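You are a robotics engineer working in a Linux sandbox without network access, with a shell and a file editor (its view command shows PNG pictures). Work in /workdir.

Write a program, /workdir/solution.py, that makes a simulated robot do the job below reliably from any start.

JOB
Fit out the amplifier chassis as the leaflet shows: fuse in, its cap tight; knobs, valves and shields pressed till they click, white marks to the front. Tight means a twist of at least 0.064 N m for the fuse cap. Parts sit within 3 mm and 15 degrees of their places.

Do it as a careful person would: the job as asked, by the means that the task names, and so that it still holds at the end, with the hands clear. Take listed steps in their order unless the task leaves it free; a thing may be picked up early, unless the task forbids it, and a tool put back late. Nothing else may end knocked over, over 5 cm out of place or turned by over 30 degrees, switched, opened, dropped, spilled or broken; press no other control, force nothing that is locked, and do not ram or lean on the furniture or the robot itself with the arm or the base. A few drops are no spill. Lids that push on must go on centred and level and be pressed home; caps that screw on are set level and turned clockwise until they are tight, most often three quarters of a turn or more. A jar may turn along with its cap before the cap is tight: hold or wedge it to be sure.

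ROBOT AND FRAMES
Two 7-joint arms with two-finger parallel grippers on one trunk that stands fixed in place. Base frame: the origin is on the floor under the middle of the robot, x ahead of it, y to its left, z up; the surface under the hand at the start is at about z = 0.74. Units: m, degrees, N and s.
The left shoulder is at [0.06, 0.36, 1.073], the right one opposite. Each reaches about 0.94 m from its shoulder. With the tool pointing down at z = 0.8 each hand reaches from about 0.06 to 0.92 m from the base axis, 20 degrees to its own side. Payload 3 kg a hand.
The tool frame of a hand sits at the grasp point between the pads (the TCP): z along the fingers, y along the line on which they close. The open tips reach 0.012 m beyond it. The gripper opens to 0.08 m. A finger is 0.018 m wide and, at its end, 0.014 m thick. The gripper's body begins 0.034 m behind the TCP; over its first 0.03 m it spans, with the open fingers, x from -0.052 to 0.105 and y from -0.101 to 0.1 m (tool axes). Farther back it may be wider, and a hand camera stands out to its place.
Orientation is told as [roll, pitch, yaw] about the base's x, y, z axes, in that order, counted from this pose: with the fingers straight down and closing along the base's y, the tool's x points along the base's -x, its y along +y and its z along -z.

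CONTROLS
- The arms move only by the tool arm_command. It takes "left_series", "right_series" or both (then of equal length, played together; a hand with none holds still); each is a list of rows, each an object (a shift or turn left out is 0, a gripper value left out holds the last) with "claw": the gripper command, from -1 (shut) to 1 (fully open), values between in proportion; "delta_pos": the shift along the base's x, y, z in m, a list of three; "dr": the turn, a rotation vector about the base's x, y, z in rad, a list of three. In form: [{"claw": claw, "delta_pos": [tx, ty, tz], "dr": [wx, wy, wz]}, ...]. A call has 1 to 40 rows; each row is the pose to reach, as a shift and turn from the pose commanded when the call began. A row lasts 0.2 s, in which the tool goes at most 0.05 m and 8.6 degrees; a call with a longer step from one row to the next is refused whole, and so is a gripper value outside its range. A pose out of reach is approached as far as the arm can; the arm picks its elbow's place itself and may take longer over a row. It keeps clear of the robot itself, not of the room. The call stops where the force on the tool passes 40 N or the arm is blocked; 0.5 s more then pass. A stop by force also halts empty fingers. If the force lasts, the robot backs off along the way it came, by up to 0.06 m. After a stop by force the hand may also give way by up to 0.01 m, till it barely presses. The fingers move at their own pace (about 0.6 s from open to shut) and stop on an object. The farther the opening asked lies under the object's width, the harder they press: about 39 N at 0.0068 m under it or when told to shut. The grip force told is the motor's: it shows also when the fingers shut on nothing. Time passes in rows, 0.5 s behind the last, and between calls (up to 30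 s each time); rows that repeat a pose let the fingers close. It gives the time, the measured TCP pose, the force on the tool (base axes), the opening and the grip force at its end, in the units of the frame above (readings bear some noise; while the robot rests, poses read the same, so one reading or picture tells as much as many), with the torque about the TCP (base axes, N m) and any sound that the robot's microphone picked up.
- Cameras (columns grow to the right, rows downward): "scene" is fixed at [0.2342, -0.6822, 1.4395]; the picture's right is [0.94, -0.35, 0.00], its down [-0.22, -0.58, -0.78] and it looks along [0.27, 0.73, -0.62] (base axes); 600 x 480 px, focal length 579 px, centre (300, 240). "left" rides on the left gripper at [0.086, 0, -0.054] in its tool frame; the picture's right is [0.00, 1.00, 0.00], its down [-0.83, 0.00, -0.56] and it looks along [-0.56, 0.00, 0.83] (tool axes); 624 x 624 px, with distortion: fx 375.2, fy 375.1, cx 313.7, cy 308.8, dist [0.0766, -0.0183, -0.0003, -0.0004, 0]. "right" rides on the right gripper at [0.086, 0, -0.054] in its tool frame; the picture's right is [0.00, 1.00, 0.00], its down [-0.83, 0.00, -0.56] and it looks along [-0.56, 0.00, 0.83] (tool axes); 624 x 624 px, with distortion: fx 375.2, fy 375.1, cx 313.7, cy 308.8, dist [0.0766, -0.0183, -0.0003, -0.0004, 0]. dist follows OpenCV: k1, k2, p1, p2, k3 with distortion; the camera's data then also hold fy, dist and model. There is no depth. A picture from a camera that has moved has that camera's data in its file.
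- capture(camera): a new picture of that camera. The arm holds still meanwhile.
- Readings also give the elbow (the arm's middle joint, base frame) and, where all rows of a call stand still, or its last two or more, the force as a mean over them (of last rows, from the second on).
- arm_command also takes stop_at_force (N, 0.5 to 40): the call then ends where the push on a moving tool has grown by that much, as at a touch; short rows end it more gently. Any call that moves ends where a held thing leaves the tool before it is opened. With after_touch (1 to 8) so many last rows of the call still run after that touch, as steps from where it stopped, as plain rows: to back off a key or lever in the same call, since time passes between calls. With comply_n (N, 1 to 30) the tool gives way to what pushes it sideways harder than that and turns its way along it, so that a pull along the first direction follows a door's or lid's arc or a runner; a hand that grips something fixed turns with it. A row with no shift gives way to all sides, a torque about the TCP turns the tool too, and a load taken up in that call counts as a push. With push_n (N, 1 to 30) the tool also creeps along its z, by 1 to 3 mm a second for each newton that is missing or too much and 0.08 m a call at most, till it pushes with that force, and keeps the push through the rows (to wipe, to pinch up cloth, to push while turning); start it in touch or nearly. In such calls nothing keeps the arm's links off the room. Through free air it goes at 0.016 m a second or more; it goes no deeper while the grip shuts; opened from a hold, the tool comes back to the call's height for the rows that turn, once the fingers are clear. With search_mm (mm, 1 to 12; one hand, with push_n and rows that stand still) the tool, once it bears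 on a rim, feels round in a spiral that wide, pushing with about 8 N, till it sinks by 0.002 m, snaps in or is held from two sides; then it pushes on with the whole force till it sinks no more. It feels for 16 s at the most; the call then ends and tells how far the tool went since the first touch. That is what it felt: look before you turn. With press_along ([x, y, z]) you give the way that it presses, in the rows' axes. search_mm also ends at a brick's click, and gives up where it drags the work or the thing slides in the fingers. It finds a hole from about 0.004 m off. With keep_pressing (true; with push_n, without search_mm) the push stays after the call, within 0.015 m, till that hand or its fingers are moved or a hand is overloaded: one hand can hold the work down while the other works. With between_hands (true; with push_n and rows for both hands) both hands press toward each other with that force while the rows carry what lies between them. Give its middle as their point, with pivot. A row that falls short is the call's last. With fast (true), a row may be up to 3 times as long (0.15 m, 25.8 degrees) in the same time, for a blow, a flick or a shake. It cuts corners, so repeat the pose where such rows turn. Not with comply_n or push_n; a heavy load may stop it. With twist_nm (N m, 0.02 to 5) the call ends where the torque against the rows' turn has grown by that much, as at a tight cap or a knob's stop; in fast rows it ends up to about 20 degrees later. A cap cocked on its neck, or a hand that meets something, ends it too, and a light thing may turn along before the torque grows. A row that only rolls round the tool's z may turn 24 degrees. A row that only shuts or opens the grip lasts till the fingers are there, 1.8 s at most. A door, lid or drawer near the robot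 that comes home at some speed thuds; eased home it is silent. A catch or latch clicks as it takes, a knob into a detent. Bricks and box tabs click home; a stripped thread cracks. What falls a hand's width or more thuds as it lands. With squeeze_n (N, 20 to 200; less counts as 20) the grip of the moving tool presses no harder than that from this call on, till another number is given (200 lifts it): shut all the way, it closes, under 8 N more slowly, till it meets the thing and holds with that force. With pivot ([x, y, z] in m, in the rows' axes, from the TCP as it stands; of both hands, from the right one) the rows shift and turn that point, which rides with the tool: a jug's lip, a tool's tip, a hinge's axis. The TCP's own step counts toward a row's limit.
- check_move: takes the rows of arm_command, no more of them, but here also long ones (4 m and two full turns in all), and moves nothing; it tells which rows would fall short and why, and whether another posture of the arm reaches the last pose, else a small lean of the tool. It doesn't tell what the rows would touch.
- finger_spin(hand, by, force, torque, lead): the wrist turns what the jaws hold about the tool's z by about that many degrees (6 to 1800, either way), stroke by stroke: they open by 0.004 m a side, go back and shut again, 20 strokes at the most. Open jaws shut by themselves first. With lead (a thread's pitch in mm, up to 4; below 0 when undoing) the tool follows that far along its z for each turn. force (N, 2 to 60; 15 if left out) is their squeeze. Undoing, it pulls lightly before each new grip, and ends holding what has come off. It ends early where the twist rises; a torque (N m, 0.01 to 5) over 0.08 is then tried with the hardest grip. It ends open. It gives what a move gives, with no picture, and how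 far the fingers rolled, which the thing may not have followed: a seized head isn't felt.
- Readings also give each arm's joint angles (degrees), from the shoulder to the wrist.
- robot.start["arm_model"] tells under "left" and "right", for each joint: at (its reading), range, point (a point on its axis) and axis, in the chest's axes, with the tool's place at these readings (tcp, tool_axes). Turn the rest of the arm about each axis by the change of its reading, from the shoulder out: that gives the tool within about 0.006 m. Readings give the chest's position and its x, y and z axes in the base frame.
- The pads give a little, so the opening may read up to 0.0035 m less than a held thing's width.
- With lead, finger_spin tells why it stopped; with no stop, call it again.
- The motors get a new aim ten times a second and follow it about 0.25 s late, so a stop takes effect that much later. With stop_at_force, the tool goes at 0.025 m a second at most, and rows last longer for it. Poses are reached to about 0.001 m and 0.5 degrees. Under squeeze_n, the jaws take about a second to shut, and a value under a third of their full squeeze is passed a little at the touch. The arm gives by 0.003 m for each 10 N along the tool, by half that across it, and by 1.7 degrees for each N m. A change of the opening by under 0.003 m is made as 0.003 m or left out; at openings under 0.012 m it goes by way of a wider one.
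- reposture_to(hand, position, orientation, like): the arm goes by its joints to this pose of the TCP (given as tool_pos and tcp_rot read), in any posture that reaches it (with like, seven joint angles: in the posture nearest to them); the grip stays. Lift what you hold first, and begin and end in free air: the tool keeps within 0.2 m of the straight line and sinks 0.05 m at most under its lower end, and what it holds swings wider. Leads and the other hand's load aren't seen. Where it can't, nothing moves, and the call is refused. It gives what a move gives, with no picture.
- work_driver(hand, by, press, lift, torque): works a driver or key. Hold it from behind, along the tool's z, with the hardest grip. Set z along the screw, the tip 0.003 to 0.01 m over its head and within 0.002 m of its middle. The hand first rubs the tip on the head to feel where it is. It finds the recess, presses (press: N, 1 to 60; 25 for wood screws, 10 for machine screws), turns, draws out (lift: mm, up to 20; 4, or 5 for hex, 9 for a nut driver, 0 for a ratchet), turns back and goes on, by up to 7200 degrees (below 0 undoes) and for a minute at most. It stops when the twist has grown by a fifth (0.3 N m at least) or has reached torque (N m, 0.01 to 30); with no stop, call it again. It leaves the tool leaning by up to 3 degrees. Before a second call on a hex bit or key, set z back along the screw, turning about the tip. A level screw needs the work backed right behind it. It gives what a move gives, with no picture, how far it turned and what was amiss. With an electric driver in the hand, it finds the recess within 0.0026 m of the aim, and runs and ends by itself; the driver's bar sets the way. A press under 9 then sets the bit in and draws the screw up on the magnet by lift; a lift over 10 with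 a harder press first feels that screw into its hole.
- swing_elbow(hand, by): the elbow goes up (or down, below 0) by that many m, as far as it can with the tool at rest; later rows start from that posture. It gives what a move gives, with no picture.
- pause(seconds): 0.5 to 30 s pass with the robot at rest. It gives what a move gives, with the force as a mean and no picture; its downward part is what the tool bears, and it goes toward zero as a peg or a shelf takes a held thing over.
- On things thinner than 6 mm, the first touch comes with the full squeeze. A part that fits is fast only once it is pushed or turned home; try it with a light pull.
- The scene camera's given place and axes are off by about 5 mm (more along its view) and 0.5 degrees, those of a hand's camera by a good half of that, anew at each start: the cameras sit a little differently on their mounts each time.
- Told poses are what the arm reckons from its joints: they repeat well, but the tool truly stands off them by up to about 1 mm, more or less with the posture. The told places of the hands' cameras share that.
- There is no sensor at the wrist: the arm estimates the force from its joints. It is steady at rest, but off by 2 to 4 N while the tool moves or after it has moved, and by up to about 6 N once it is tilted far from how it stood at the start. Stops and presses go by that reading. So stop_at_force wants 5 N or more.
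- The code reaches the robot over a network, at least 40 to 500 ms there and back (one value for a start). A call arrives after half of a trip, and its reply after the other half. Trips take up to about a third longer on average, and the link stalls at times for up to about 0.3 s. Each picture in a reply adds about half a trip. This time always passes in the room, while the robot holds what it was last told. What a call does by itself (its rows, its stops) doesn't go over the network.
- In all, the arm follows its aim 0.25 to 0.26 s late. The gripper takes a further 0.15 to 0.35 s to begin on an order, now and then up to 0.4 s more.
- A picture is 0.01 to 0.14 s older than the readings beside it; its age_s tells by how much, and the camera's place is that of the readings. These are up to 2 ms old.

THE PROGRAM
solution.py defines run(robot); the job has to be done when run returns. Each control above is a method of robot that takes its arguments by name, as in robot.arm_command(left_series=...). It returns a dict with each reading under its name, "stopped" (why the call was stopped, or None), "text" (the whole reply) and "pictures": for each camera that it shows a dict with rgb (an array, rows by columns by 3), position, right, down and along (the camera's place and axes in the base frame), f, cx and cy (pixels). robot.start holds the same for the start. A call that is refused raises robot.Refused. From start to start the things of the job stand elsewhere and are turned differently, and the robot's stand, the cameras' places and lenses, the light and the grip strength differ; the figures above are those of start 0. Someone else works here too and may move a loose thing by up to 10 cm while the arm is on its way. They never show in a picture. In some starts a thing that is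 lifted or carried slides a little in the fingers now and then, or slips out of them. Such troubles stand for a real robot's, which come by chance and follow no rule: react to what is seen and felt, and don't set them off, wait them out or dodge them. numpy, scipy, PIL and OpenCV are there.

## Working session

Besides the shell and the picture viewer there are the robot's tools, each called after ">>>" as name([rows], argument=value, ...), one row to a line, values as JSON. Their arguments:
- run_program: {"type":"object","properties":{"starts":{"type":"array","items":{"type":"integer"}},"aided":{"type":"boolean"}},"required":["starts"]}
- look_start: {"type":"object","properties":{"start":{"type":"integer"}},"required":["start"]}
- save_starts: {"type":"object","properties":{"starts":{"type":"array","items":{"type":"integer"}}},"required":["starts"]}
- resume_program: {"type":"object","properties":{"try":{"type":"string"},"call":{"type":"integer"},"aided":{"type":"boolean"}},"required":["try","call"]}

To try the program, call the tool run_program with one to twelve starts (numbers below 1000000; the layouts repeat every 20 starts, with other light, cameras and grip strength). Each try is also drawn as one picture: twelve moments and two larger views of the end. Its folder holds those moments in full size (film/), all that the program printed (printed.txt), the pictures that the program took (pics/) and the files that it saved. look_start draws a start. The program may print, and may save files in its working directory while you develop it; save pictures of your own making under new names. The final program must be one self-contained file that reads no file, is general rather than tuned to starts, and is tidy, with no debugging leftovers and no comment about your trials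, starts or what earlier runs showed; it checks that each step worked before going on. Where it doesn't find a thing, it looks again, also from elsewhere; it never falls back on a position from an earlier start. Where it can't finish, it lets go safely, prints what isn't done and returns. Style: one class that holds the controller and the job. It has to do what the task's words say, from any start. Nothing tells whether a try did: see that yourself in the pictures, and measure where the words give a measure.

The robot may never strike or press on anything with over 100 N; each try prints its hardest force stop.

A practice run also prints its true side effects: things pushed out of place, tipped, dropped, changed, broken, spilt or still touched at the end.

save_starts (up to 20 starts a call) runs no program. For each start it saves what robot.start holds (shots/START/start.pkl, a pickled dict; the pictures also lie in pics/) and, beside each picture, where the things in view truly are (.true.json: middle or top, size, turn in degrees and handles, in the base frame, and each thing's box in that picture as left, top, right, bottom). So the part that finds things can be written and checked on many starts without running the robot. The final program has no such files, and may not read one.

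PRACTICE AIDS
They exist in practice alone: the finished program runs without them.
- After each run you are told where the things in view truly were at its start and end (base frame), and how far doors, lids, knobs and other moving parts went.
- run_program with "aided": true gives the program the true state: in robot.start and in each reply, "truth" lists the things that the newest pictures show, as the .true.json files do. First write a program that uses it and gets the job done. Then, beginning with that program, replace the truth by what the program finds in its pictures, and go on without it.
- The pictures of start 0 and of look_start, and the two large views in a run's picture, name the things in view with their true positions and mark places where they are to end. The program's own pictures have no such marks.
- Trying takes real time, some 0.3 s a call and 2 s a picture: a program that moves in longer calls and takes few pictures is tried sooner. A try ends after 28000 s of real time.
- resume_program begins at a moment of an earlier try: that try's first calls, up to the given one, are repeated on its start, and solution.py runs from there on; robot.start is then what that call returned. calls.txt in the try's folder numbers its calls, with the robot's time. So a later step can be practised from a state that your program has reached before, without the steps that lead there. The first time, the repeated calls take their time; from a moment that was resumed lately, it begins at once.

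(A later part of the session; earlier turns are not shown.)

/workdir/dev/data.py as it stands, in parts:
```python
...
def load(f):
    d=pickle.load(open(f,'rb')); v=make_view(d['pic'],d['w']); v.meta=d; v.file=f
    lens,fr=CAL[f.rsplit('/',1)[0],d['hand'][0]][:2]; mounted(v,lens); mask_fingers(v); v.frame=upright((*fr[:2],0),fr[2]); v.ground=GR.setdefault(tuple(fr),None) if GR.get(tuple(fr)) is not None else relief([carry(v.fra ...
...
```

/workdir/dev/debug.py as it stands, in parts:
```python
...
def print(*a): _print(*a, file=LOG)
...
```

View /tmp/v.png

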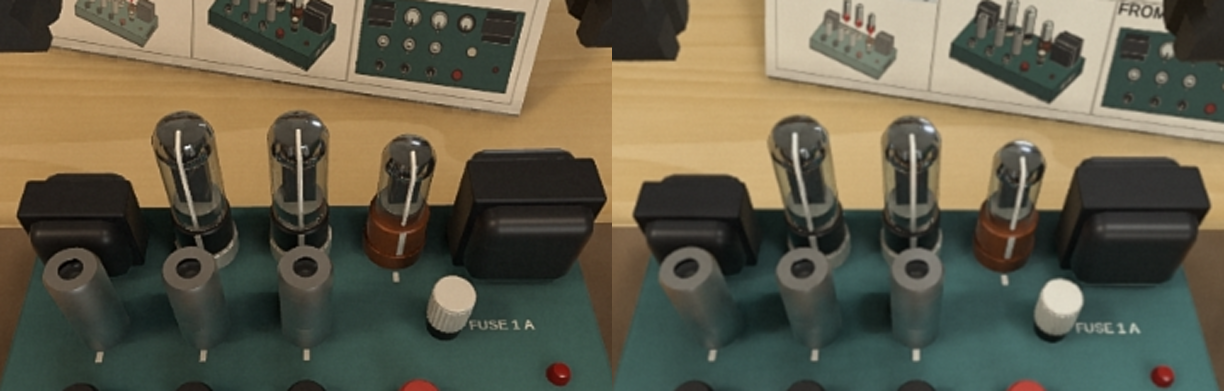

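>>> run_program(starts=[315,317,318,319,321,322])

```text
start 315: the program ran to its end; ended at 670 s after 389 calls; force stops 0; side effects: none; picture: runs/049_start315/film.png
truly, at the start (base frame, m): long fuse middle [0.565, -0.335, 0.765], turned -90.0 degrees; black pointer knob middle [0.55, 0.06, 0.757], turned -90.0 degrees; black pointer knob middle [0.55, -0.11, 0.757], turned -55.0 degrees; black pointer knob middle [0.553, -0.01, 0.757], turned 143.0 degrees; red pointer knob middle [0.564, -0.066, 0.757], turned 114.0 degrees; small valve middle [0.56, 0.195, 0.779], turned -90.0 degrees; valve shield middle [0.56, 0.27, 0.779], turned -90.0 degrees; small valve middle [0.62, 0.195, 0.779], turned -120.0 degrees; valve shield middle [0.62, 0.27, 0.779], turned -90.0 degrees; small valve middle [0.68, 0.195, 0.779], turned -75.0 degrees; valve shield middle [0.68, 0.27, 0.779], turned -90.0 degrees; power valve middle [0.705, -0.258, 0.8], turned -70.0 degrees; power valve middle [0.635, -0.258, 0.8], turned -90.0 degrees; rectifier valve middle [0.565, -0.258, 0.792], turned -125.0 degrees; fuse cap middle [0.681, -0.379, 0.761], turned 7.0 degrees; amplifier chassis middle [0.69, -0.03, 0.806], turned -90.0 degrees
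truly, at the end (base frame, m): black pointer knob middle [0.635, 0.025, 0.813], turned -90.0 degrees; black pointer knob middle [0.635, 0.08, 0.813], turned -90.0 degrees; black pointer knob middle [0.635, -0.03, 0.813], turned -90.0 degrees; red pointer knob middle [0.635, -0.085, 0.813], turned -90.0 degrees; small valve middle [0.684, -0.03, 0.83], turned -90.0 degrees; valve shield middle [0.684, -0.03, 0.832], turned -90.0 degrees; small valve middle [0.684, 0.025, 0.83], turned -89.0 degrees; valve shield middle [0.684, 0.025, 0.832], turned -90.0 degrees; small valve middle [0.684, 0.08, 0.83], turned -92.0 degrees; valve shield middle [0.684, 0.08, 0.832], turned -91.0 degrees; power valve middle [0.738, -0.027, 0.853], turned -89.0 degrees; power valve middle [0.738, 0.028, 0.853], turned -90.0 degrees; rectifier valve middle [0.738, -0.082, 0.845], turned -93.0 degrees; fuse cap middle [0.684, -0.105, 0.825], turned 7.0 degrees; amplifier chassis middle [0.69, -0.03, 0.806], turned -90.0 degrees; brown parts board middle [0.65, -0.03, 0.752], turned -90.0 degrees
All parts are fitted.

start 317: the program ran to its end; ended at 1031 s after 461 calls; force stops 0; side effects: none; picture: runs/049_start317/film.png
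truly, at the start (base frame, m): long fuse middle [0.515, -0.235, 0.765], turned -90.0 degrees; black pointer knob middle [0.481, 0.163, 0.757], turned -92.0 degrees; black pointer knob middle [0.5, -0.01, 0.757], turned -55.0 degrees; black pointer knob middle [0.493, 0.114, 0.757], turned -164.0 degrees; red pointer knob middle [0.5, 0.046, 0.757], turned -80.0 degrees; small valve middle [0.51, 0.295, 0.779], turned -90.0 degrees; valve shield middle [0.51, 0.37, 0.779], turned -90.0 degrees; small valve middle [0.57, 0.295, 0.779], turned -120.0 degrees; valve shield middle [0.567, 0.388, 0.764], turned 113.0 degrees; small valve middle [0.63, 0.295, 0.779], turned -75.0 degrees; valve shield middle [0.63, 0.37, 0.779], turned -90.0 degrees; power valve middle [0.655, -0.158, 0.8], turned -70.0 degrees; power valve middle [0.585, -0.158, 0.8], turned -90.0 degrees; rectifier valve middle [0.515, -0.158, 0.792], turned -125.0 degrees; fuse cap middle [0.649, -0.271, 0.761], turned -166.0 degrees; amplifier chassis middle [0.64, 0.07, 0.806], turned -90.0 degrees
truly, at the end (base frame, m): black pointer knob middle [0.585, 0.07, 0.813], turned -89.0 degrees; black pointer knob middle [0.585, 0.125, 0.813], turned -90.0 degrees; black pointer knob middle [0.585, 0.18, 0.813], turned -90.0 degrees; red pointer knob middle [0.585, 0.015, 0.813], turned -90.0 degrees; small valve middle [0.634, 0.07, 0.83], turned -90.0 degrees; valve shield middle [0.634, 0.07, 0.832], turned -91.0 degrees; small valve middle [0.634, 0.125, 0.83], turned -90.0 degrees; valve shield middle [0.634, 0.18, 0.832], turned -75.0 degrees; small valve middle [0.634, 0.18, 0.83], turned -91.0 degrees; valve shield middle [0.634, 0.125, 0.832], turned -90.0 degrees; power valve middle [0.688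, 0.073, 0.853], turned -89.0 degrees; power valve middle [0.688, 0.128, 0.853], turned -91.0 degrees; rectifier valve middle [0.688, 0.018, 0.845], turned -90.0 degrees; fuse cap middle [0.634, -0.005, 0.825], turned -166.0 degrees; amplifier chassis middle [0.64, 0.07, 0.806], turned -90.0 degrees; brown parts board middle [0.6, 0.07, 0.752], turned -90.0 degrees
All parts are fitted.

start 318: the program ran to its end; ended at 658 s after 371 calls; force stops 0; side effects: none; picture: runs/049_start318/film.png
truly, at the start (base frame, m): long fuse middle [0.465, -0.285, 0.765], turned -90.0 degrees; black pointer knob middle [0.468, 0.104, 0.757], turned 159.0 degrees; black pointer knob middle [0.469, -0.065, 0.757], turned -44.0 degrees; black pointer knob middle [0.468, 0.054, 0.757], turned 166.0 degrees; red pointer knob middle [0.45, -0.004, 0.757], turned -80.0 degrees; small valve middle [0.46, 0.245, 0.779], turned -90.0 degrees; valve shield middle [0.46, 0.32, 0.779], turned -90.0 degrees; small valve middle [0.52, 0.245, 0.779], turned -120.0 degrees; valve shield middle [0.52, 0.32, 0.779], turned -90.0 degrees; small valve middle [0.58, 0.245, 0.779], turned -75.0 degrees; valve shield middle [0.58, 0.32, 0.779], turned -90.0 degrees; power valve middle [0.605, -0.208, 0.8], turned -70.0 degrees; power valve middle [0.535, -0.208, 0.8], turned -90.0 degrees; rectifier valve middle [0.465, -0.208, 0.792], turned -125.0 degrees; fuse cap middle [0.622, -0.299, 0.761], turned 92.0 degrees; amplifier chassis middle [0.59, 0.02, 0.806], turned -90.0 degrees
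truly, at the end (base frame, m): black pointer knob middle [0.535, 0.075, 0.813], turned -92.0 degrees; black pointer knob middle [0.535, 0.02, 0.813], turned -90.0 degrees; black pointer knob middle [0.535, 0.13, 0.813], turned -91.0 degrees; red pointer knob middle [0.535, -0.035, 0.813], turned -90.0 degrees; small valve middle [0.584, 0.02, 0.83], turned -91.0 degrees; valve shield middle [0.584, 0.02, 0.832], turned -90.0 degrees; small valve middle [0.584, 0.075, 0.83], turned -89.0 degrees; valve shield middle [0.584, 0.075, 0.832], turned -90.0 degrees; small valve middle [0.584, 0.13, 0.83], turned -90.0 degrees; valve shield middle [0.584, 0.13, 0.832], turned -90.0 degrees; power valve middle [0.638, 0.023, 0.853], turned -86.0 degrees; power valve middle [0.638, 0.078, 0.853], turned -89.0 degrees; rectifier valve middle [0.638, -0.032, 0.845], turned -92.0 degrees; fuse cap middle [0.584, -0.055, 0.825], turned 92.0 degrees; amplifier chassis middle [0.59, 0.02, 0.806], turned -90.0 degrees; brown parts board middle [0.55, 0.02, 0.752], turned -90.0 degrees
All parts are fitted.

start 319: the program ran to its end; ended at 637 s after 382 calls; force stops 0; side effects: none; picture: runs/049_start319/film.png
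truly, at the start (base frame, m): long fuse middle [0.515, -0.185, 0.765], turned -90.0 degrees; black pointer knob middle [0.5, 0.21, 0.757], turned -90.0 degrees; black pointer knob middle [0.5, 0.04, 0.757], turned -55.0 degrees; black pointer knob middle [0.5, 0.153, 0.757], turned -120.0 degrees; red pointer knob middle [0.5, 0.096, 0.757], turned -80.0 degrees; small valve middle [0.51, 0.345, 0.779], turned -90.0 degrees; valve shield middle [0.51, 0.42, 0.779], turned -90.0 degrees; small valve middle [0.57, 0.345, 0.779], turned -120.0 degrees; valve shield middle [0.57, 0.42, 0.779], turned -90.0 degrees; small valve middle [0.63, 0.345, 0.779], turned -75.0 degrees; valve shield middle [0.63, 0.42, 0.779], turned -90.0 degrees; power valve middle [0.655, -0.108, 0.8], turned -70.0 degrees; power valve middle [0.585, -0.108, 0.8], turned -90.0 degrees; rectifier valve middle [0.515, -0.108, 0.792], turned -125.0 degrees; fuse cap middle [0.46, 0.09, 0.761], turned 47.0 degrees; amplifier chassis middle [0.64, 0.12, 0.806], turned -90.0 degrees
truly, at the end (base frame, m): black pointer knob middle [0.585, 0.231, 0.813], turned -91.0 degrees; black pointer knob middle [0.585, 0.121, 0.813], turned -90.0 degrees; black pointer knob middle [0.585, 0.176, 0.813], turned -91.0 degrees; red pointer knob middle [0.585, 0.066, 0.813], turned -89.0 degrees; small valve middle [0.634, 0.121, 0.83], turned -91.0 degrees; valve shield middle [0.634, 0.121, 0.832], turned -90.0 degrees; small valve middle [0.634, 0.176, 0.83], turned -90.0 degrees; valve shield middle [0.634, 0.176, 0.832], turned -89.0 degrees; small valve middle [0.634, 0.231, 0.83], turned -92.0 degrees; valve shield middle [0.634, 0.231, 0.832], turned -90.0 degrees; power valve middle [0.688,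 0.123, 0.853], turned -87.0 degrees; power valve middle [0.688, 0.178, 0.853], turned -90.0 degrees; rectifier valve middle [0.688, 0.068, 0.845], turned -87.0 degrees; fuse cap middle [0.634, 0.046, 0.825], turned 47.0 degrees; amplifier chassis middle [0.64, 0.121, 0.806], turned -90.0 degrees; brown parts board middle [0.6, 0.12, 0.752], turned -90.0 degrees
All parts are fitted.

start 321: the program ran to its end; ended at 734 s after 413 calls; force stops 1, the hardest at 40 N; side effects: none; picture: runs/049_start321/film.png
truly, at the start (base frame, m): long fuse middle [0.365, -0.235, 0.765], turned -90.0 degrees; black pointer knob middle [0.35, 0.16, 0.757], turned -90.0 degrees; black pointer knob middle [0.362, 0.001, 0.757], turned 33.0 degrees; black pointer knob middle [0.35, 0.103, 0.757], turned -120.0 degrees; red pointer knob middle [0.35, 0.046, 0.757], turned -80.0 degrees; small valve middle [0.36, 0.295, 0.779], turned -90.0 degrees; valve shield middle [0.36, 0.37, 0.779], turned -90.0 degrees; small valve middle [0.42, 0.295, 0.779], turned -120.0 degrees; valve shield middle [0.421, 0.387, 0.764], turned 37.0 degrees; small valve middle [0.48, 0.295, 0.779], turned -75.0 degrees; valve shield middle [0.48, 0.37, 0.779], turned -90.0 degrees; power valve middle [0.505, -0.158, 0.8], turned -70.0 degrees; power valve middle [0.435, -0.158, 0.8], turned -90.0 degrees; rectifier valve middle [0.365, -0.158, 0.792], turned -125.0 degrees; fuse cap middle [0.318, -0.215, 0.761], turned 157.0 degrees; amplifier chassis middle [0.49, 0.07, 0.806], turned -90.0 degrees
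truly, at the end (base frame, m): black pointer knob middle [0.435, 0.18, 0.813], turned -90.0 degrees; black pointer knob middle [0.435, 0.07, 0.813], turned -89.0 degrees; black pointer knob middle [0.435, 0.125, 0.813], turned -90.0 degrees; red pointer knob middle [0.435, 0.015, 0.813], turned -90.0 degrees; small valve middle [0.484, 0.07, 0.83], turned -90.0 degrees; valve shield middle [0.484, 0.07, 0.832], turned -90.0 degrees; small valve middle [0.484, 0.125, 0.83], turned -90.0 degrees; valve shield middle [0.484, 0.18, 0.832], turned 169.0 degrees; small valve middle [0.484, 0.18, 0.83], turned -92.0 degrees; valve shield middle [0.484, 0.125, 0.832], turned -90.0 degrees; power valve middle [0.538, 0.073, 0.853], turned -88.0 degrees; power valve middle [0.538, 0.128, 0.853], turned -90.0 degrees; rectifier valve middle [0.538, 0.018, 0.845], turned -92.0 degrees; fuse cap middle [0.484, -0.005, 0.825], turned 154.0 degrees; amplifier chassis middle [0.49, 0.07, 0.806], turned -90.0 degrees; brown parts board middle [0.45, 0.07, 0.752], turned -90.0 degrees
All parts are fitted.

start 322: the program ran to its end; ended at 716 s after 403 calls; force stops 0; side effects: none; picture: runs/049_start322/film.png
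truly, at the start (base frame, m): long fuse middle [0.565, -0.385, 0.765], turned -90.0 degrees; black pointer knob middle [0.548, -0.002, 0.757], turned 138.0 degrees; black pointer knob middle [0.55, -0.16, 0.757], turned -55.0 degrees; black pointer knob middle [0.55, -0.047, 0.757], turned -120.0 degrees; red pointer knob middle [0.55, -0.104, 0.757], turned -80.0 degrees; small valve middle [0.56, 0.145, 0.779], turned -90.0 degrees; valve shield middle [0.559, 0.202, 0.764], turned 69.0 degrees; small valve middle [0.62, 0.145, 0.779], turned -120.0 degrees; valve shield middle [0.62, 0.22, 0.779], turned -90.0 degrees; small valve middle [0.68, 0.145, 0.779], turned -75.0 degrees; valve shield middle [0.68, 0.22, 0.779], turned -90.0 degrees; power valve middle [0.705, -0.308, 0.8], turned -70.0 degrees; power valve middle [0.635, -0.308, 0.8], turned -90.0 degrees; rectifier valve middle [0.565, -0.308, 0.792], turned -125.0 degrees; fuse cap middle [0.565, -0.208, 0.761], turned 123.0 degrees; amplifier chassis middle [0.69, -0.08, 0.806], turned -90.0 degrees
truly, at the end (base frame, m): black pointer knob middle [0.635, 0.029, 0.813], turned -91.0 degrees; black pointer knob middle [0.635, -0.081, 0.813], turned -89.0 degrees; black pointer knob middle [0.635, -0.026, 0.813], turned -89.0 degrees; red pointer knob middle [0.635, -0.136, 0.813], turned -89.0 degrees; small valve middle [0.684, -0.081, 0.83], turned -90.0 degrees; valve shield middle [0.684, 0.029, 0.832], turned 178.0 degrees; small valve middle [0.684, -0.026, 0.83], turned -90.0 degrees; valve shield middle [0.684, -0.081, 0.832], turned -89.0 degrees; small valve middle [0.684, 0.029, 0.83], turned -90.0 degrees; valve shield middle [0.684, -0.026, 0.832], turned -90.0 degrees; power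 valve middle [0.738, -0.078, 0.853], turned -88.0 degrees; power valve middle [0.738, -0.023, 0.853], turned -90.0 degrees; rectifier valve middle [0.738, -0.133, 0.845], turned -89.0 degrees; fuse cap middle [0.684, -0.156, 0.825], turned 123.0 degrees; amplifier chassis middle [0.69, -0.081, 0.806], turned -90.0 degrees; brown parts board middle [0.65, -0.08, 0.752], turned -90.0 degrees
All parts are fitted.
```

```bash
cd /workdir && python -c "
import json,glob
f=sorted(glob.glob('runs/049_start317/pics/*_left.json'))[8]; print(f, {k:(v if not isinstance(v,list) or len(v)<6 else '...') for k,v in json.load(open(f)).items()})" | cut -c1-600
cat > dev/sv.py <<'E'
import json,glob,sys,re,numpy as np
for d in sorted(sum((glob.glob(f'runs/{r}_*') for r in sys.argv[1:]),[])):
    T={int(l.split()[0]):float(l.split()[1]) for l in open(d+'/calls.txt') if l[0].isdigit()}
    F=sorted(f for f in glob.glob(d+'/pics/*.json') if not f.split('/')[-1].startswith('000')); out=[]
    for k,f in enumerate(F):
        j=json.load(open(f)); p=j['position']; n=f.split('/')[-1][:-5]
        tilt=np.degrees(np.arccos(-j['along'][2]))
        if k>=10 and abs(p[2]-1.05)<0.004 and min(abs(tilt-x) for x in(19.3,14.3,9.3,49.3,54.3,59.3))<1: out.append(n)
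    print(d[5:],len(F),'pics; later surveys:',' '.join(out))
E
python dev/sv.py 048 049
```

```text
runs/049_start317/pics/043_left.json {'position': [0.4805, 0.3999, 1.0499], 'right': [0.0025, 1.0, -0.0037], 'down': [0.9448, -0.0011, 0.3277], 'along': [0.3277, -0.0044, -0.9448], 'f': 375.2, 'cx': 313.7, 'cy': 308.8, 'fy': 375.1, 'dist': [0.0766, -0.0183, -0.0003, -0.0004, 0], 'model': 'radial', 'age_s': 0.042}
048_start310 92 pics; later surveys: 
048_start311 99 pics; later surveys: 
048_start312 95 pics; later surveys: 113_left 115_left 117_left 122_right 124_right 126_right
048_start313 86 pics; later surveys: 
048_start314 92 pics; later surveys: 
048_start316 103 pics; later surveys: 
049_start315 92 pics; later surveys: 
049_start317 113 pics; later surveys: 043_left 046_left 049_left 053_right 055_right 057_right
049_start318 86 pics; later surveys: 
049_start319 87 pics; later surveys: 
049_start321 99 pics; later surveys: 116_left 118_left 120_left 124_right 126_right 128_right
049_start322 96 pics; later surveys: 338_left 340_left 342_left 345_right 347_right 349_right
```

```bash
cd /workdir && python - <<'E'
import glob,cv2,numpy as np
rows=[]
for run,n in (('048_start312',113),('049_start317',43),('049_start321',116),('049_start322',338)):
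    F=sorted(f for f in glob.glob(f'runs/{run}/pics/*.png') if not f.split('/')[-1].startswith('000'))
    k=[int(f.split('/')[-1][:3]) for f in F].index(n); ims=[]
    for f in F[k-3:k]+[F[k+(0 if run[-3:]=='322' else 4)]]:
        im=cv2.resize(cv2.imread(f)[::-1,::-1],(330,330),interpolation=cv2.INTER_AREA); cv2.putText(im,run[-3:]+' '+f.split('/')[-1][:-4],(4,322),0,0.55,(0,255,255),2); ims.append(im)
    rows.append(np.hstack(ims))
cv2.imwrite('/tmp/v.png',np.vstack(rows))
E
```

```text
(no output)
```

View /tmp/v.png

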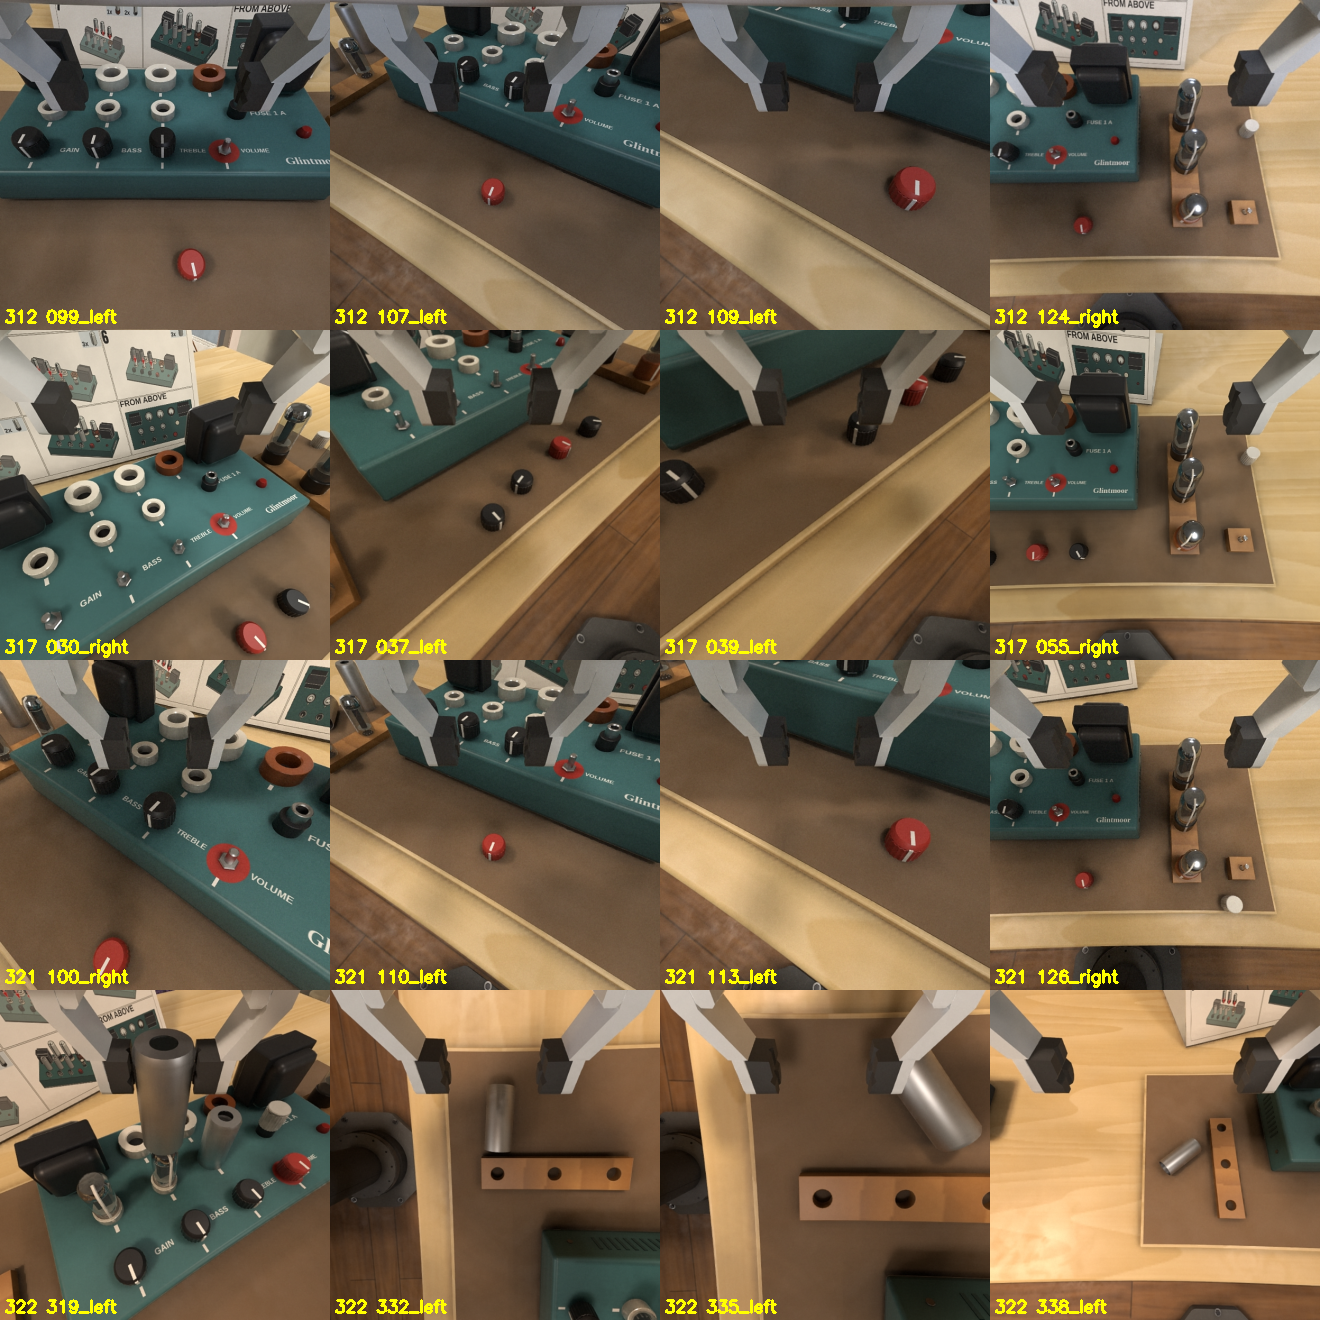

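```bash
cd /workdir && python - <<'E'
import glob,cv2,numpy as np
F=sorted(f for f in glob.glob('runs/049_start317/pics/*.png') if not f.split('/')[-1].startswith('000'))[18:]
ims=[]
for f in F:
    im=cv2.resize(cv2.imread(f)[::-1,::-1],(128,128),interpolation=cv2.INTER_AREA); cv2.putText(im,f.split('/')[-1][:5],(2,124),0,0.45,(0,255,255),1); ims.append(im)
ims+=[0*ims[0]]*(-len(ims)%12)
cv2.imwrite('/tmp/v.png',np.vstack([np.hstack(ims[k:k+12]) for k in range(0,len(ims),12)]))
E
awk '{print $4}' runs/049_start317/calls.txt | sort | uniq -c
```

```text
    320 arm_command
    113 capture
     22 check_move
      6 reposture_to
```

View /tmp/v.png

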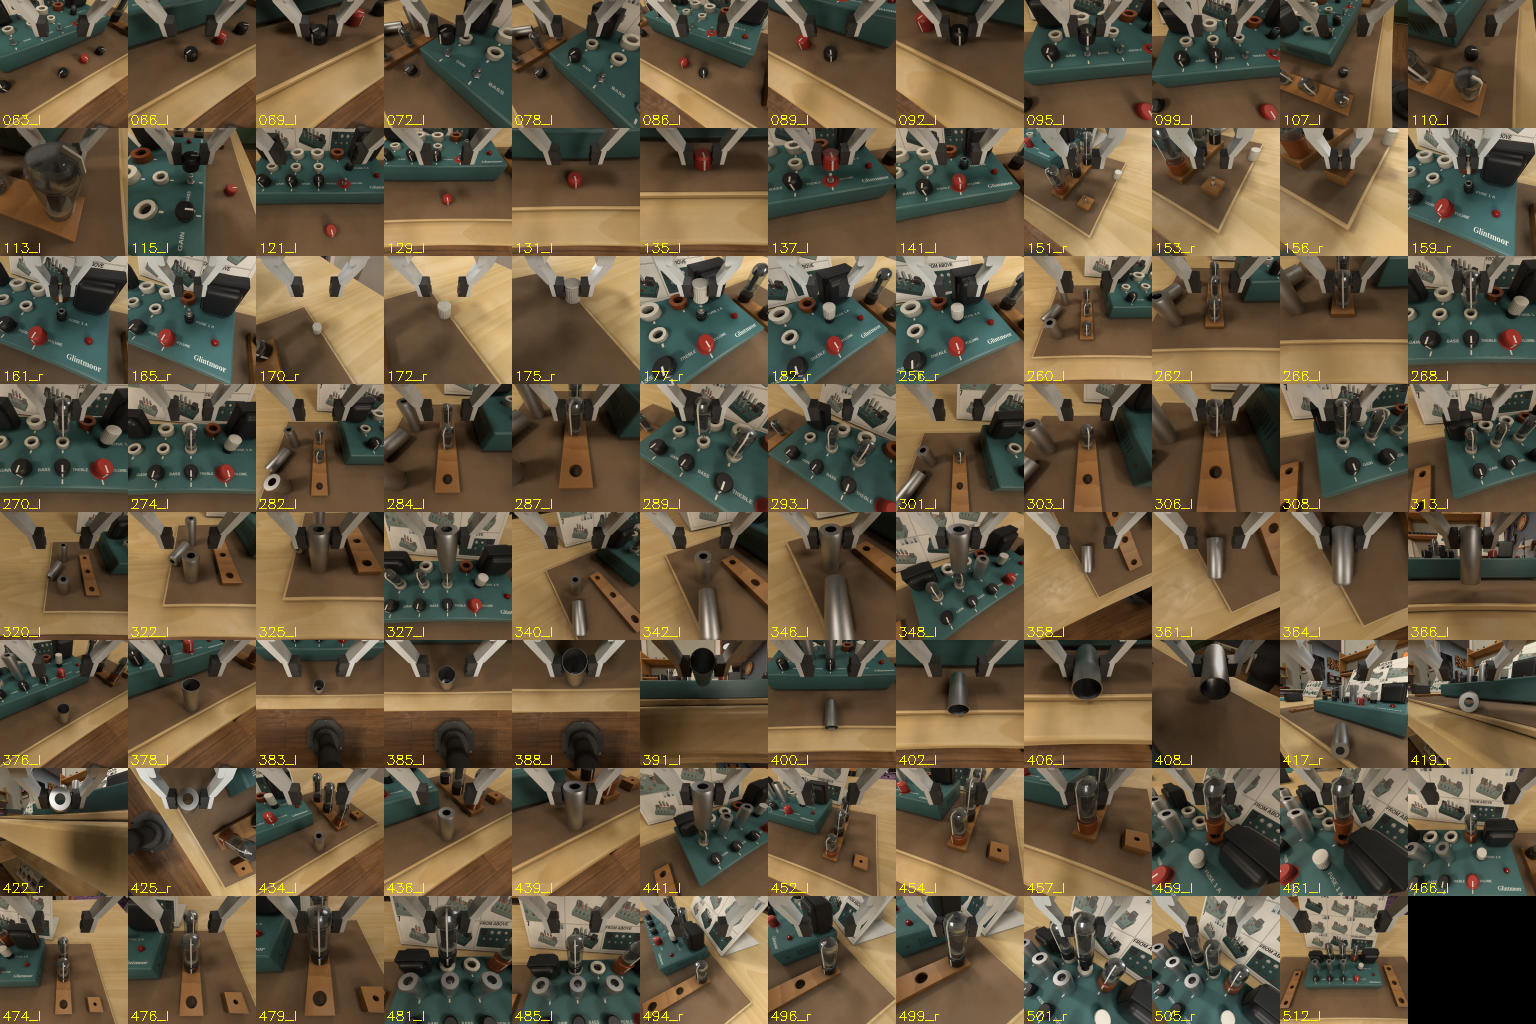

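>>> run_program(starts=[320,323,324,325,326,327,328,329])

```text
start 320: the program ran to its end; ended at 832 s after 435 calls; force stops 0; side effects: none; picture: runs/050_start320/film.png
truly, at the start (base frame, m): long fuse middle [0.465, -0.235, 0.765], turned -90.0 degrees; black pointer knob middle [0.45, 0.16, 0.757], turned -90.0 degrees; black pointer knob middle [0.45, -0.01, 0.757], turned -55.0 degrees; black pointer knob middle [0.45, 0.103, 0.757], turned -120.0 degrees; red pointer knob middle [0.45, 0.046, 0.757], turned -80.0 degrees; small valve middle [0.46, 0.295, 0.779], turned -90.0 degrees; valve shield middle [0.442, 0.386, 0.764], turned 11.0 degrees; small valve middle [0.52, 0.295, 0.779], turned -120.0 degrees; valve shield middle [0.52, 0.37, 0.779], turned -90.0 degrees; small valve middle [0.58, 0.295, 0.779], turned -75.0 degrees; valve shield middle [0.58, 0.37, 0.779], turned -90.0 degrees; power valve middle [0.605, -0.158, 0.8], turned -70.0 degrees; power valve middle [0.535, -0.158, 0.8], turned -90.0 degrees; rectifier valve middle [0.465, -0.158, 0.792], turned -125.0 degrees; fuse cap middle [0.527, -0.306, 0.75], turned 178.0 degrees; amplifier chassis middle [0.59, 0.07, 0.806], turned -90.0 degrees
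truly, at the end (base frame, m): black pointer knob middle [0.535, 0.18, 0.813], turned -91.0 degrees; black pointer knob middle [0.535, 0.07, 0.813], turned -90.0 degrees; black pointer knob middle [0.535, 0.125, 0.813], turned -90.0 degrees; red pointer knob middle [0.535, 0.015, 0.813], turned -89.0 degrees; small valve middle [0.584, 0.07, 0.83], turned -91.0 degrees; valve shield middle [0.584, 0.18, 0.832], turned -167.0 degrees; small valve middle [0.584, 0.125, 0.83], turned -87.0 degrees; valve shield middle [0.584, 0.07, 0.832], turned -90.0 degrees; small valve middle [0.584, 0.18, 0.83], turned -93.0 degrees; valve shield middle [0.584, 0.125, 0.832], turned -90.0 degrees; power valve middle [0.638, 0.073, 0.853], turned -91.0 degrees; power valve middle [0.638, 0.128, 0.853], turned -90.0 degrees; rectifier valve middle [0.638, 0.018, 0.845], turned -90.0 degrees; fuse cap middle [0.584, -0.005, 0.825], turned -112.0 degrees; amplifier chassis middle [0.59, 0.07, 0.806], turned -90.0 degrees; brown parts board middle [0.55, 0.07, 0.752], turned -90.0 degrees
All parts are fitted.

start 323: the program ran to its end; ended at 844 s after 457 calls; force stops 0; side effects: none; picture: runs/050_start323/film.png
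truly, at the start (base frame, m): black pointer knob middle [0.45, 0.21, 0.757], turned -90.0 degrees; black pointer knob middle [0.45, 0.04, 0.757], turned -55.0 degrees; black pointer knob middle [0.44, 0.136, 0.757], turned -156.0 degrees; red pointer knob middle [0.45, 0.096, 0.757], turned -80.0 degrees; small valve middle [0.46, 0.345, 0.779], turned -90.0 degrees; valve shield middle [0.46, 0.42, 0.779], turned -90.0 degrees; small valve middle [0.52, 0.345, 0.779], turned -120.0 degrees; valve shield middle [0.52, 0.42, 0.779], turned -90.0 degrees; small valve middle [0.58, 0.345, 0.779], turned -75.0 degrees; valve shield middle [0.58, 0.42, 0.779], turned -90.0 degrees; power valve middle [0.605, -0.108, 0.8], turned -70.0 degrees; power valve middle [0.535, -0.108, 0.8], turned -90.0 degrees; rectifier valve middle [0.465, -0.108, 0.792], turned -125.0 degrees; fuse cap middle [0.485, -0.256, 0.75], turned 180.0 degrees; amplifier chassis middle [0.59, 0.12, 0.806], turned -90.0 degrees; brown parts board middle [0.55, 0.12, 0.752], turned -90.0 degrees
truly, at the end (base frame, m): black pointer knob middle [0.535, 0.12, 0.813], turned -90.0 degrees; black pointer knob middle [0.535, 0.175, 0.813], turned -91.0 degrees; black pointer knob middle [0.535, 0.23, 0.813], turned -89.0 degrees; red pointer knob middle [0.535, 0.065, 0.813], turned -90.0 degrees; small valve middle [0.584, 0.12, 0.83], turned -90.0 degrees; valve shield middle [0.584, 0.12, 0.832], turned -91.0 degrees; small valve middle [0.584, 0.175, 0.83], turned -90.0 degrees; valve shield middle [0.584, 0.175, 0.832], turned -90.0 degrees; small valve middle [0.584, 0.23, 0.83], turned -90.0 degrees; valve shield middle [0.584, 0.23, 0.832], turned -90.0 degrees; power valve middle [0.638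, 0.123, 0.853], turned -84.0 degrees; power valve middle [0.638, 0.178, 0.853], turned -90.0 degrees; rectifier valve middle [0.638, 0.068, 0.845], turned -88.0 degrees; fuse cap middle [0.584, 0.045, 0.825], turned 159.0 degrees; amplifier chassis middle [0.59, 0.12, 0.806], turned -90.0 degrees; brown parts board middle [0.55, 0.12, 0.752], turned -90.0 degrees
All parts are fitted.

start 324: the program ran to its end; ended at 686 s after 365 calls; force stops 0; side effects: none; picture: runs/050_start324/film.png
truly, at the start (base frame, m): long fuse middle [0.515, -0.385, 0.765], turned -90.0 degrees; black pointer knob middle [0.5, 0.01, 0.757], turned -90.0 degrees; black pointer knob middle [0.5, -0.16, 0.757], turned -55.0 degrees; black pointer knob middle [0.5, -0.047, 0.757], turned -120.0 degrees; red pointer knob middle [0.5, -0.104, 0.757], turned -80.0 degrees; small valve middle [0.51, 0.145, 0.779], turned -90.0 degrees; valve shield middle [0.51, 0.22, 0.779], turned -90.0 degrees; small valve middle [0.57, 0.145, 0.779], turned -120.0 degrees; valve shield middle [0.57, 0.22, 0.779], turned -90.0 degrees; small valve middle [0.63, 0.145, 0.779], turned -75.0 degrees; valve shield middle [0.63, 0.22, 0.779], turned -90.0 degrees; power valve middle [0.655, -0.308, 0.8], turned -70.0 degrees; power valve middle [0.585, -0.308, 0.8], turned -90.0 degrees; rectifier valve middle [0.515, -0.308, 0.792], turned -125.0 degrees; fuse cap middle [0.497, -0.229, 0.761], turned 34.0 degrees; amplifier chassis middle [0.64, -0.08, 0.806], turned -90.0 degrees
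truly, at the end (base frame, m): black pointer knob middle [0.585, -0.025, 0.813], turned -90.0 degrees; black pointer knob middle [0.585, 0.03, 0.813], turned -90.0 degrees; black pointer knob middle [0.585, -0.08, 0.813], turned -91.0 degrees; red pointer knob middle [0.585, -0.135, 0.813], turned -90.0 degrees; small valve middle [0.634, -0.08, 0.83], turned -90.0 degrees; valve shield middle [0.634, -0.08, 0.832], turned -90.0 degrees; small valve middle [0.634, -0.025, 0.83], turned -90.0 degrees; valve shield middle [0.634, -0.025, 0.832], turned -89.0 degrees; small valve middle [0.634, 0.03, 0.83], turned -91.0 degrees; valve shield middle [0.634, 0.03, 0.832], turned -80.0 degrees; power valve middle [0.688, -0.077, 0.853], turned -91.0 degrees; power valve middle [0.688, -0.022, 0.853], turned -90.0 degrees; rectifier valve middle [0.688, -0.132, 0.845], turned -92.0 degrees; fuse cap middle [0.634, -0.155, 0.825], turned 35.0 degrees; amplifier chassis middle [0.64, -0.08, 0.806], turned -90.0 degrees; brown parts board middle [0.6, -0.08, 0.752], turned -90.0 degrees
All parts are fitted.

start 325: the program ran to its end; ended at 689 s after 398 calls; force stops 0; side effects: none; picture: runs/050_start325/film.png
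truly, at the start (base frame, m): black pointer knob middle [0.35, 0.11, 0.757], turned -90.0 degrees; black pointer knob middle [0.35, -0.06, 0.757], turned -55.0 degrees; black pointer knob middle [0.332, 0.067, 0.757], turned 128.0 degrees; red pointer knob middle [0.35, -0.004, 0.757], turned -80.0 degrees; small valve middle [0.36, 0.245, 0.779], turned -90.0 degrees; valve shield middle [0.36, 0.32, 0.779], turned -90.0 degrees; small valve middle [0.42, 0.245, 0.779], turned -120.0 degrees; valve shield middle [0.42, 0.32, 0.779], turned -90.0 degrees; small valve middle [0.48, 0.245, 0.779], turned -75.0 degrees; valve shield middle [0.48, 0.32, 0.779], turned -90.0 degrees; power valve middle [0.505, -0.208, 0.8], turned -70.0 degrees; power valve middle [0.435, -0.208, 0.8], turned -90.0 degrees; rectifier valve middle [0.365, -0.208, 0.792], turned -125.0 degrees; fuse cap middle [0.33, -0.136, 0.761], turned 65.0 degrees; amplifier chassis middle [0.49, 0.02, 0.806], turned -90.0 degrees; brown parts board middle [0.45, 0.02, 0.752], turned -90.0 degrees
truly, at the end (base frame, m): black pointer knob middle [0.435, 0.02, 0.813], turned -90.0 degrees; black pointer knob middle [0.435, 0.075, 0.813], turned -90.0 degrees; black pointer knob middle [0.435, 0.13, 0.813], turned -90.0 degrees; red pointer knob middle [0.435, -0.035, 0.813], turned -90.0 degrees; small valve middle [0.484, 0.02, 0.83], turned -91.0 degrees; valve shield middle [0.484, 0.02, 0.832], turned -90.0 degrees; small valve middle [0.484, 0.075, 0.83], turned -89.0 degrees; valve shield middle [0.484, 0.075, 0.832], turned -76.0 degrees; small valve middle [0.484, 0.13, 0.83], turned -91.0 degrees; valve shield middle [0.484, 0.13, 0.832], turned -101.0 degrees; power valve middle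 [0.538, 0.023, 0.853], turned -91.0 degrees; power valve middle [0.538, 0.078, 0.853], turned -90.0 degrees; rectifier valve middle [0.538, -0.032, 0.845], turned -93.0 degrees; fuse cap middle [0.484, -0.055, 0.825], turned 65.0 degrees; amplifier chassis middle [0.49, 0.02, 0.806], turned -90.0 degrees; brown parts board middle [0.45, 0.02, 0.752], turned -90.0 degrees
All parts are fitted.

start 326: the program ran to its end; ended at 988 s after 451 calls; force stops 0; side effects: none; picture: runs/050_start326/film.png
truly, at the start (base frame, m): long fuse middle [0.465, -0.285, 0.765], turned -90.0 degrees; black pointer knob middle [0.45, 0.11, 0.757], turned -90.0 degrees; black pointer knob middle [0.465, -0.053, 0.757], turned 55.0 degrees; black pointer knob middle [0.45, 0.053, 0.757], turned -120.0 degrees; red pointer knob middle [0.45, -0.004, 0.757], turned -80.0 degrees; small valve middle [0.46, 0.245, 0.779], turned -90.0 degrees; valve shield middle [0.46, 0.32, 0.779], turned -90.0 degrees; small valve middle [0.52, 0.245, 0.779], turned -120.0 degrees; valve shield middle [0.52, 0.32, 0.779], turned -90.0 degrees; small valve middle [0.58, 0.245, 0.779], turned -75.0 degrees; valve shield middle [0.601, 0.325, 0.764], turned 27.0 degrees; power valve middle [0.605, -0.208, 0.8], turned -70.0 degrees; power valve middle [0.535, -0.208, 0.8], turned -90.0 degrees; rectifier valve middle [0.465, -0.208, 0.792], turned -125.0 degrees; fuse cap middle [0.579, -0.355, 0.75], turned 15.0 degrees; amplifier chassis middle [0.59, 0.02, 0.806], turned -90.0 degrees
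truly, at the end (base frame, m): black pointer knob middle [0.535, 0.13, 0.813], turned -90.0 degrees; black pointer knob middle [0.535, 0.075, 0.813], turned -90.0 degrees; black pointer knob middle [0.535, 0.02, 0.813], turned -90.0 degrees; red pointer knob middle [0.535, -0.035, 0.813], turned -90.0 degrees; small valve middle [0.584, 0.02, 0.83], turned -87.0 degrees; valve shield middle [0.584, 0.02, 0.832], turned -90.0 degrees; small valve middle [0.584, 0.075, 0.83], turned -90.0 degrees; valve shield middle [0.584, 0.075, 0.832], turned -90.0 degrees; small valve middle [0.584, 0.13, 0.83], turned -91.0 degrees; valve shield middle [0.584, 0.13, 0.832], turned -135.0 degrees; power valve middle [0.638, 0.023, 0.853], turned -92.0 degrees; power valve middle [0.638, 0.078, 0.853], turned -90.0 degrees; rectifier valve middle [0.638, -0.032, 0.845], turned -91.0 degrees; fuse cap middle [0.584, -0.055, 0.825], turned 69.0 degrees; amplifier chassis middle [0.59, 0.02, 0.806], turned -90.0 degrees; brown parts board middle [0.55, 0.02, 0.752], turned -90.0 degrees
All parts are fitted.

start 327: the program ran to its end; ended at 684 s after 392 calls; force stops 0; side effects: none; picture: runs/050_start327/film.png
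truly, at the start (base frame, m): long fuse middle [0.515, -0.335, 0.765], turned -90.0 degrees; black pointer knob middle [0.5, 0.06, 0.757], turned -90.0 degrees; black pointer knob middle [0.5, -0.11, 0.757], turned -55.0 degrees; black pointer knob middle [0.5, 0.003, 0.757], turned -120.0 degrees; red pointer knob middle [0.5, -0.054, 0.757], turned -80.0 degrees; small valve middle [0.51, 0.195, 0.779], turned -90.0 degrees; valve shield middle [0.51, 0.27, 0.779], turned -90.0 degrees; small valve middle [0.57, 0.195, 0.779], turned -120.0 degrees; valve shield middle [0.57, 0.27, 0.779], turned -90.0 degrees; small valve middle [0.63, 0.195, 0.779], turned -75.0 degrees; valve shield middle [0.63, 0.27, 0.779], turned -90.0 degrees; power valve middle [0.655, -0.258, 0.8], turned -70.0 degrees; power valve middle [0.585, -0.258, 0.8], turned -90.0 degrees; rectifier valve middle [0.515, -0.258, 0.792], turned -125.0 degrees; fuse cap middle [0.494, -0.41, 0.75], turned -13.0 degrees; amplifier chassis middle [0.64, -0.03, 0.806], turned -90.0 degrees
truly, at the end (base frame, m): black pointer knob middle [0.585, 0.08, 0.813], turned -91.0 degrees; black pointer knob middle [0.585, -0.03, 0.813], turned -89.0 degrees; black pointer knob middle [0.585, 0.025, 0.813], turned -90.0 degrees; red pointer knob middle [0.585, -0.085, 0.813], turned -90.0 degrees; small valve middle [0.634, -0.03, 0.83], turned -90.0 degrees; valve shield middle [0.634, -0.03, 0.832], turned -91.0 degrees; small valve middle [0.634, 0.025, 0.83], turned -88.0 degrees; valve shield middle [0.634, 0.025, 0.832], turned -91.0 degrees; small valve middle [0.634, 0.08, 0.83], turned -91.0 degrees; valve shield middle [0.634, 0.08, 0.832], turned -32.0 degrees; power valve middle [0.688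, -0.027, 0.853], turned -85.0 degrees; power valve middle [0.688, 0.028, 0.853], turned -91.0 degrees; rectifier valve middle [0.688, -0.082, 0.845], turned -88.0 degrees; fuse cap middle [0.634, -0.105, 0.825], turned 18.0 degrees; amplifier chassis middle [0.64, -0.03, 0.806], turned -90.0 degrees; brown parts board middle [0.6, -0.03, 0.752], turned -90.0 degrees
All parts are fitted.

start 328: the program ran to its end; ended at 790 s after 401 calls; force stops 0; side effects: none; picture: runs/050_start328/film.png
truly, at the start (base frame, m): black pointer knob middle [0.5, 0.16, 0.757], turned -90.0 degrees; black pointer knob middle [0.5, -0.01, 0.757], turned -55.0 degrees; black pointer knob middle [0.511, 0.122, 0.757], turned -39.0 degrees; red pointer knob middle [0.5, 0.046, 0.757], turned -80.0 degrees; small valve middle [0.51, 0.295, 0.779], turned -90.0 degrees; valve shield middle [0.522, 0.355, 0.764], turned -26.0 degrees; small valve middle [0.57, 0.295, 0.779], turned -120.0 degrees; valve shield middle [0.57, 0.37, 0.779], turned -90.0 degrees; small valve middle [0.63, 0.295, 0.779], turned -75.0 degrees; valve shield middle [0.63, 0.37, 0.779], turned -90.0 degrees; power valve middle [0.655, -0.158, 0.8], turned -70.0 degrees; power valve middle [0.585, -0.158, 0.8], turned -90.0 degrees; rectifier valve middle [0.515, -0.158, 0.792], turned -125.0 degrees; fuse cap middle [0.462, -0.243, 0.761], turned 128.0 degrees; amplifier chassis middle [0.64, 0.07, 0.806], turned -90.0 degrees; brown parts board middle [0.6, 0.07, 0.752], turned -90.0 degrees
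truly, at the end (base frame, m): black pointer knob middle [0.585, 0.125, 0.813], turned -90.0 degrees; black pointer knob middle [0.585, 0.18, 0.813], turned -90.0 degrees; black pointer knob middle [0.585, 0.07, 0.813], turned -90.0 degrees; red pointer knob middle [0.585, 0.015, 0.813], turned -90.0 degrees; small valve middle [0.634, 0.07, 0.83], turned -91.0 degrees; valve shield middle [0.634, 0.18, 0.832], turned 135.0 degrees; small valve middle [0.634, 0.125, 0.83], turned -89.0 degrees; valve shield middle [0.634, 0.07, 0.832], turned -89.0 degrees; small valve middle [0.634, 0.18, 0.83], turned -91.0 degrees; valve shield middle [0.634, 0.125, 0.832], turned -90.0 degrees; power valve middle [0.688, 0.073, 0.853], turned -91.0 degrees; power valve middle [0.688, 0.128, 0.853], turned -90.0 degrees; rectifier valve middle [0.688, 0.018, 0.845], turned -92.0 degrees; fuse cap middle [0.634, -0.005, 0.825], turned 128.0 degrees; amplifier chassis middle [0.64, 0.07, 0.806], turned -90.0 degrees; brown parts board middle [0.6, 0.07, 0.752], turned -90.0 degrees
All parts are fitted.

start 329: the program ran to its end; ended at 751 s after 410 calls; force stops 0; side effects: none; picture: runs/050_start329/film.png
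truly, at the start (base frame, m): long fuse middle [0.615, -0.335, 0.765], turned -90.0 degrees; black pointer knob middle [0.6, 0.06, 0.757], turned -90.0 degrees; black pointer knob middle [0.585, -0.109, 0.757], turned 43.0 degrees; black pointer knob middle [0.6, 0.003, 0.757], turned -120.0 degrees; red pointer knob middle [0.585, -0.063, 0.757], turned -26.0 degrees; small valve middle [0.61, 0.195, 0.779], turned -90.0 degrees; valve shield middle [0.592, 0.273, 0.764], turned 37.0 degrees; small valve middle [0.67, 0.195, 0.779], turned -120.0 degrees; valve shield middle [0.67, 0.27, 0.779], turned -90.0 degrees; small valve middle [0.73, 0.195, 0.779], turned -75.0 degrees; valve shield middle [0.73, 0.27, 0.779], turned -90.0 degrees; power valve middle [0.755, -0.258, 0.8], turned -70.0 degrees; power valve middle [0.685, -0.258, 0.8], turned -90.0 degrees; rectifier valve middle [0.615, -0.258, 0.792], turned -125.0 degrees; fuse cap middle [0.592, -0.37, 0.761], turned 80.0 degrees; brown parts board middle [0.7, -0.03, 0.752], turned -90.0 degrees
truly, at the end (base frame, m): black pointer knob middle [0.685, -0.03, 0.813], turned -90.0 degrees; black pointer knob middle [0.685, 0.08, 0.813], turned -90.0 degrees; black pointer knob middle [0.685, 0.025, 0.813], turned -90.0 degrees; red pointer knob middle [0.685, -0.085, 0.813], turned -91.0 degrees; small valve middle [0.734, -0.03, 0.83], turned -91.0 degrees; valve shield middle [0.734, 0.08, 0.832], turned 136.0 degrees; small valve middle [0.734, 0.025, 0.83], turned -88.0 degrees; valve shield middle [0.734, -0.03, 0.832], turned -90.0 degrees; small valve middle [0.734, 0.08, 0.83], turned -91.0 degrees; valve shield middle [0.734, 0.025, 0.832], turned -90.0 degrees; power valve middle [0.788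, -0.027, 0.853], turned -90.0 degrees; power valve middle [0.788, 0.028, 0.853], turned -91.0 degrees; rectifier valve middle [0.788, -0.082, 0.845], turned -89.0 degrees; fuse cap middle [0.734, -0.105, 0.825], turned 50.0 degrees; amplifier chassis middle [0.74, -0.03, 0.806], turned -90.0 degrees; brown parts board middle [0.7, -0.03, 0.752], turned -90.0 degrees
All parts are fitted.
```

```bash
cd /workdir && python dev/sv.py 050 | tee /tmp/sv.txt; md5sum solution.py runs/050_start329/solution.py; python - <<'E'
import glob,cv2,numpy as np
rows=[]
for l in open('/tmp/sv.txt'):
    run=l.split()[0]; ns=[int(x[:3]) for x in l.split('surveys:')[1].split()]
    F=sorted(f for f in glob.glob(f'runs/{run}/pics/*.png') if not f.split('/')[-1].startswith('000')); N=[int(f.split('/')[-1][:3]) for f in F]
    for n in ns:
        k=N.index(n)
        if N[k-1] in ns: continue
        ims=[]
        for f in F[k-4:k]+[F[k+6]]:
            im=cv2.resize(cv2.imread(f)[::-1,::-1],(230,230),interpolation=cv2.INTER_AREA); cv2.putText(im,run[-3:]+' '+f.split('/')[-1][:-4],(4,224),0,0.5,(0,255,255),2); ims.append(im)
        rows.append(np.hstack(ims))
cv2.imwrite('/tmp/v.png',np.vstack(rows))
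E
```

```text
050_start320 105 pics; later surveys: 169_left 172_left 174_left 177_right 179_right 181_right
050_start323 113 pics; later surveys: 146_left 149_left 151_left 154_right 156_right 158_right
050_start324 86 pics; later surveys: 
050_start325 95 pics; later surveys: 
050_start326 107 pics; later surveys: 042_left 045_left 047_left 051_right 054_right 056_right
050_start327 93 pics; later surveys: 
050_start328 95 pics; later surveys: 
050_start329 97 pics; later surveys: 088_left 090_left 092_left 096_right 098_right 100_right
f55e76227a9e531afe25e76fd09ef7b6  solution.py
f55e76227a9e531afe25e76fd09ef7b6  runs/050_start329/solution.py
```

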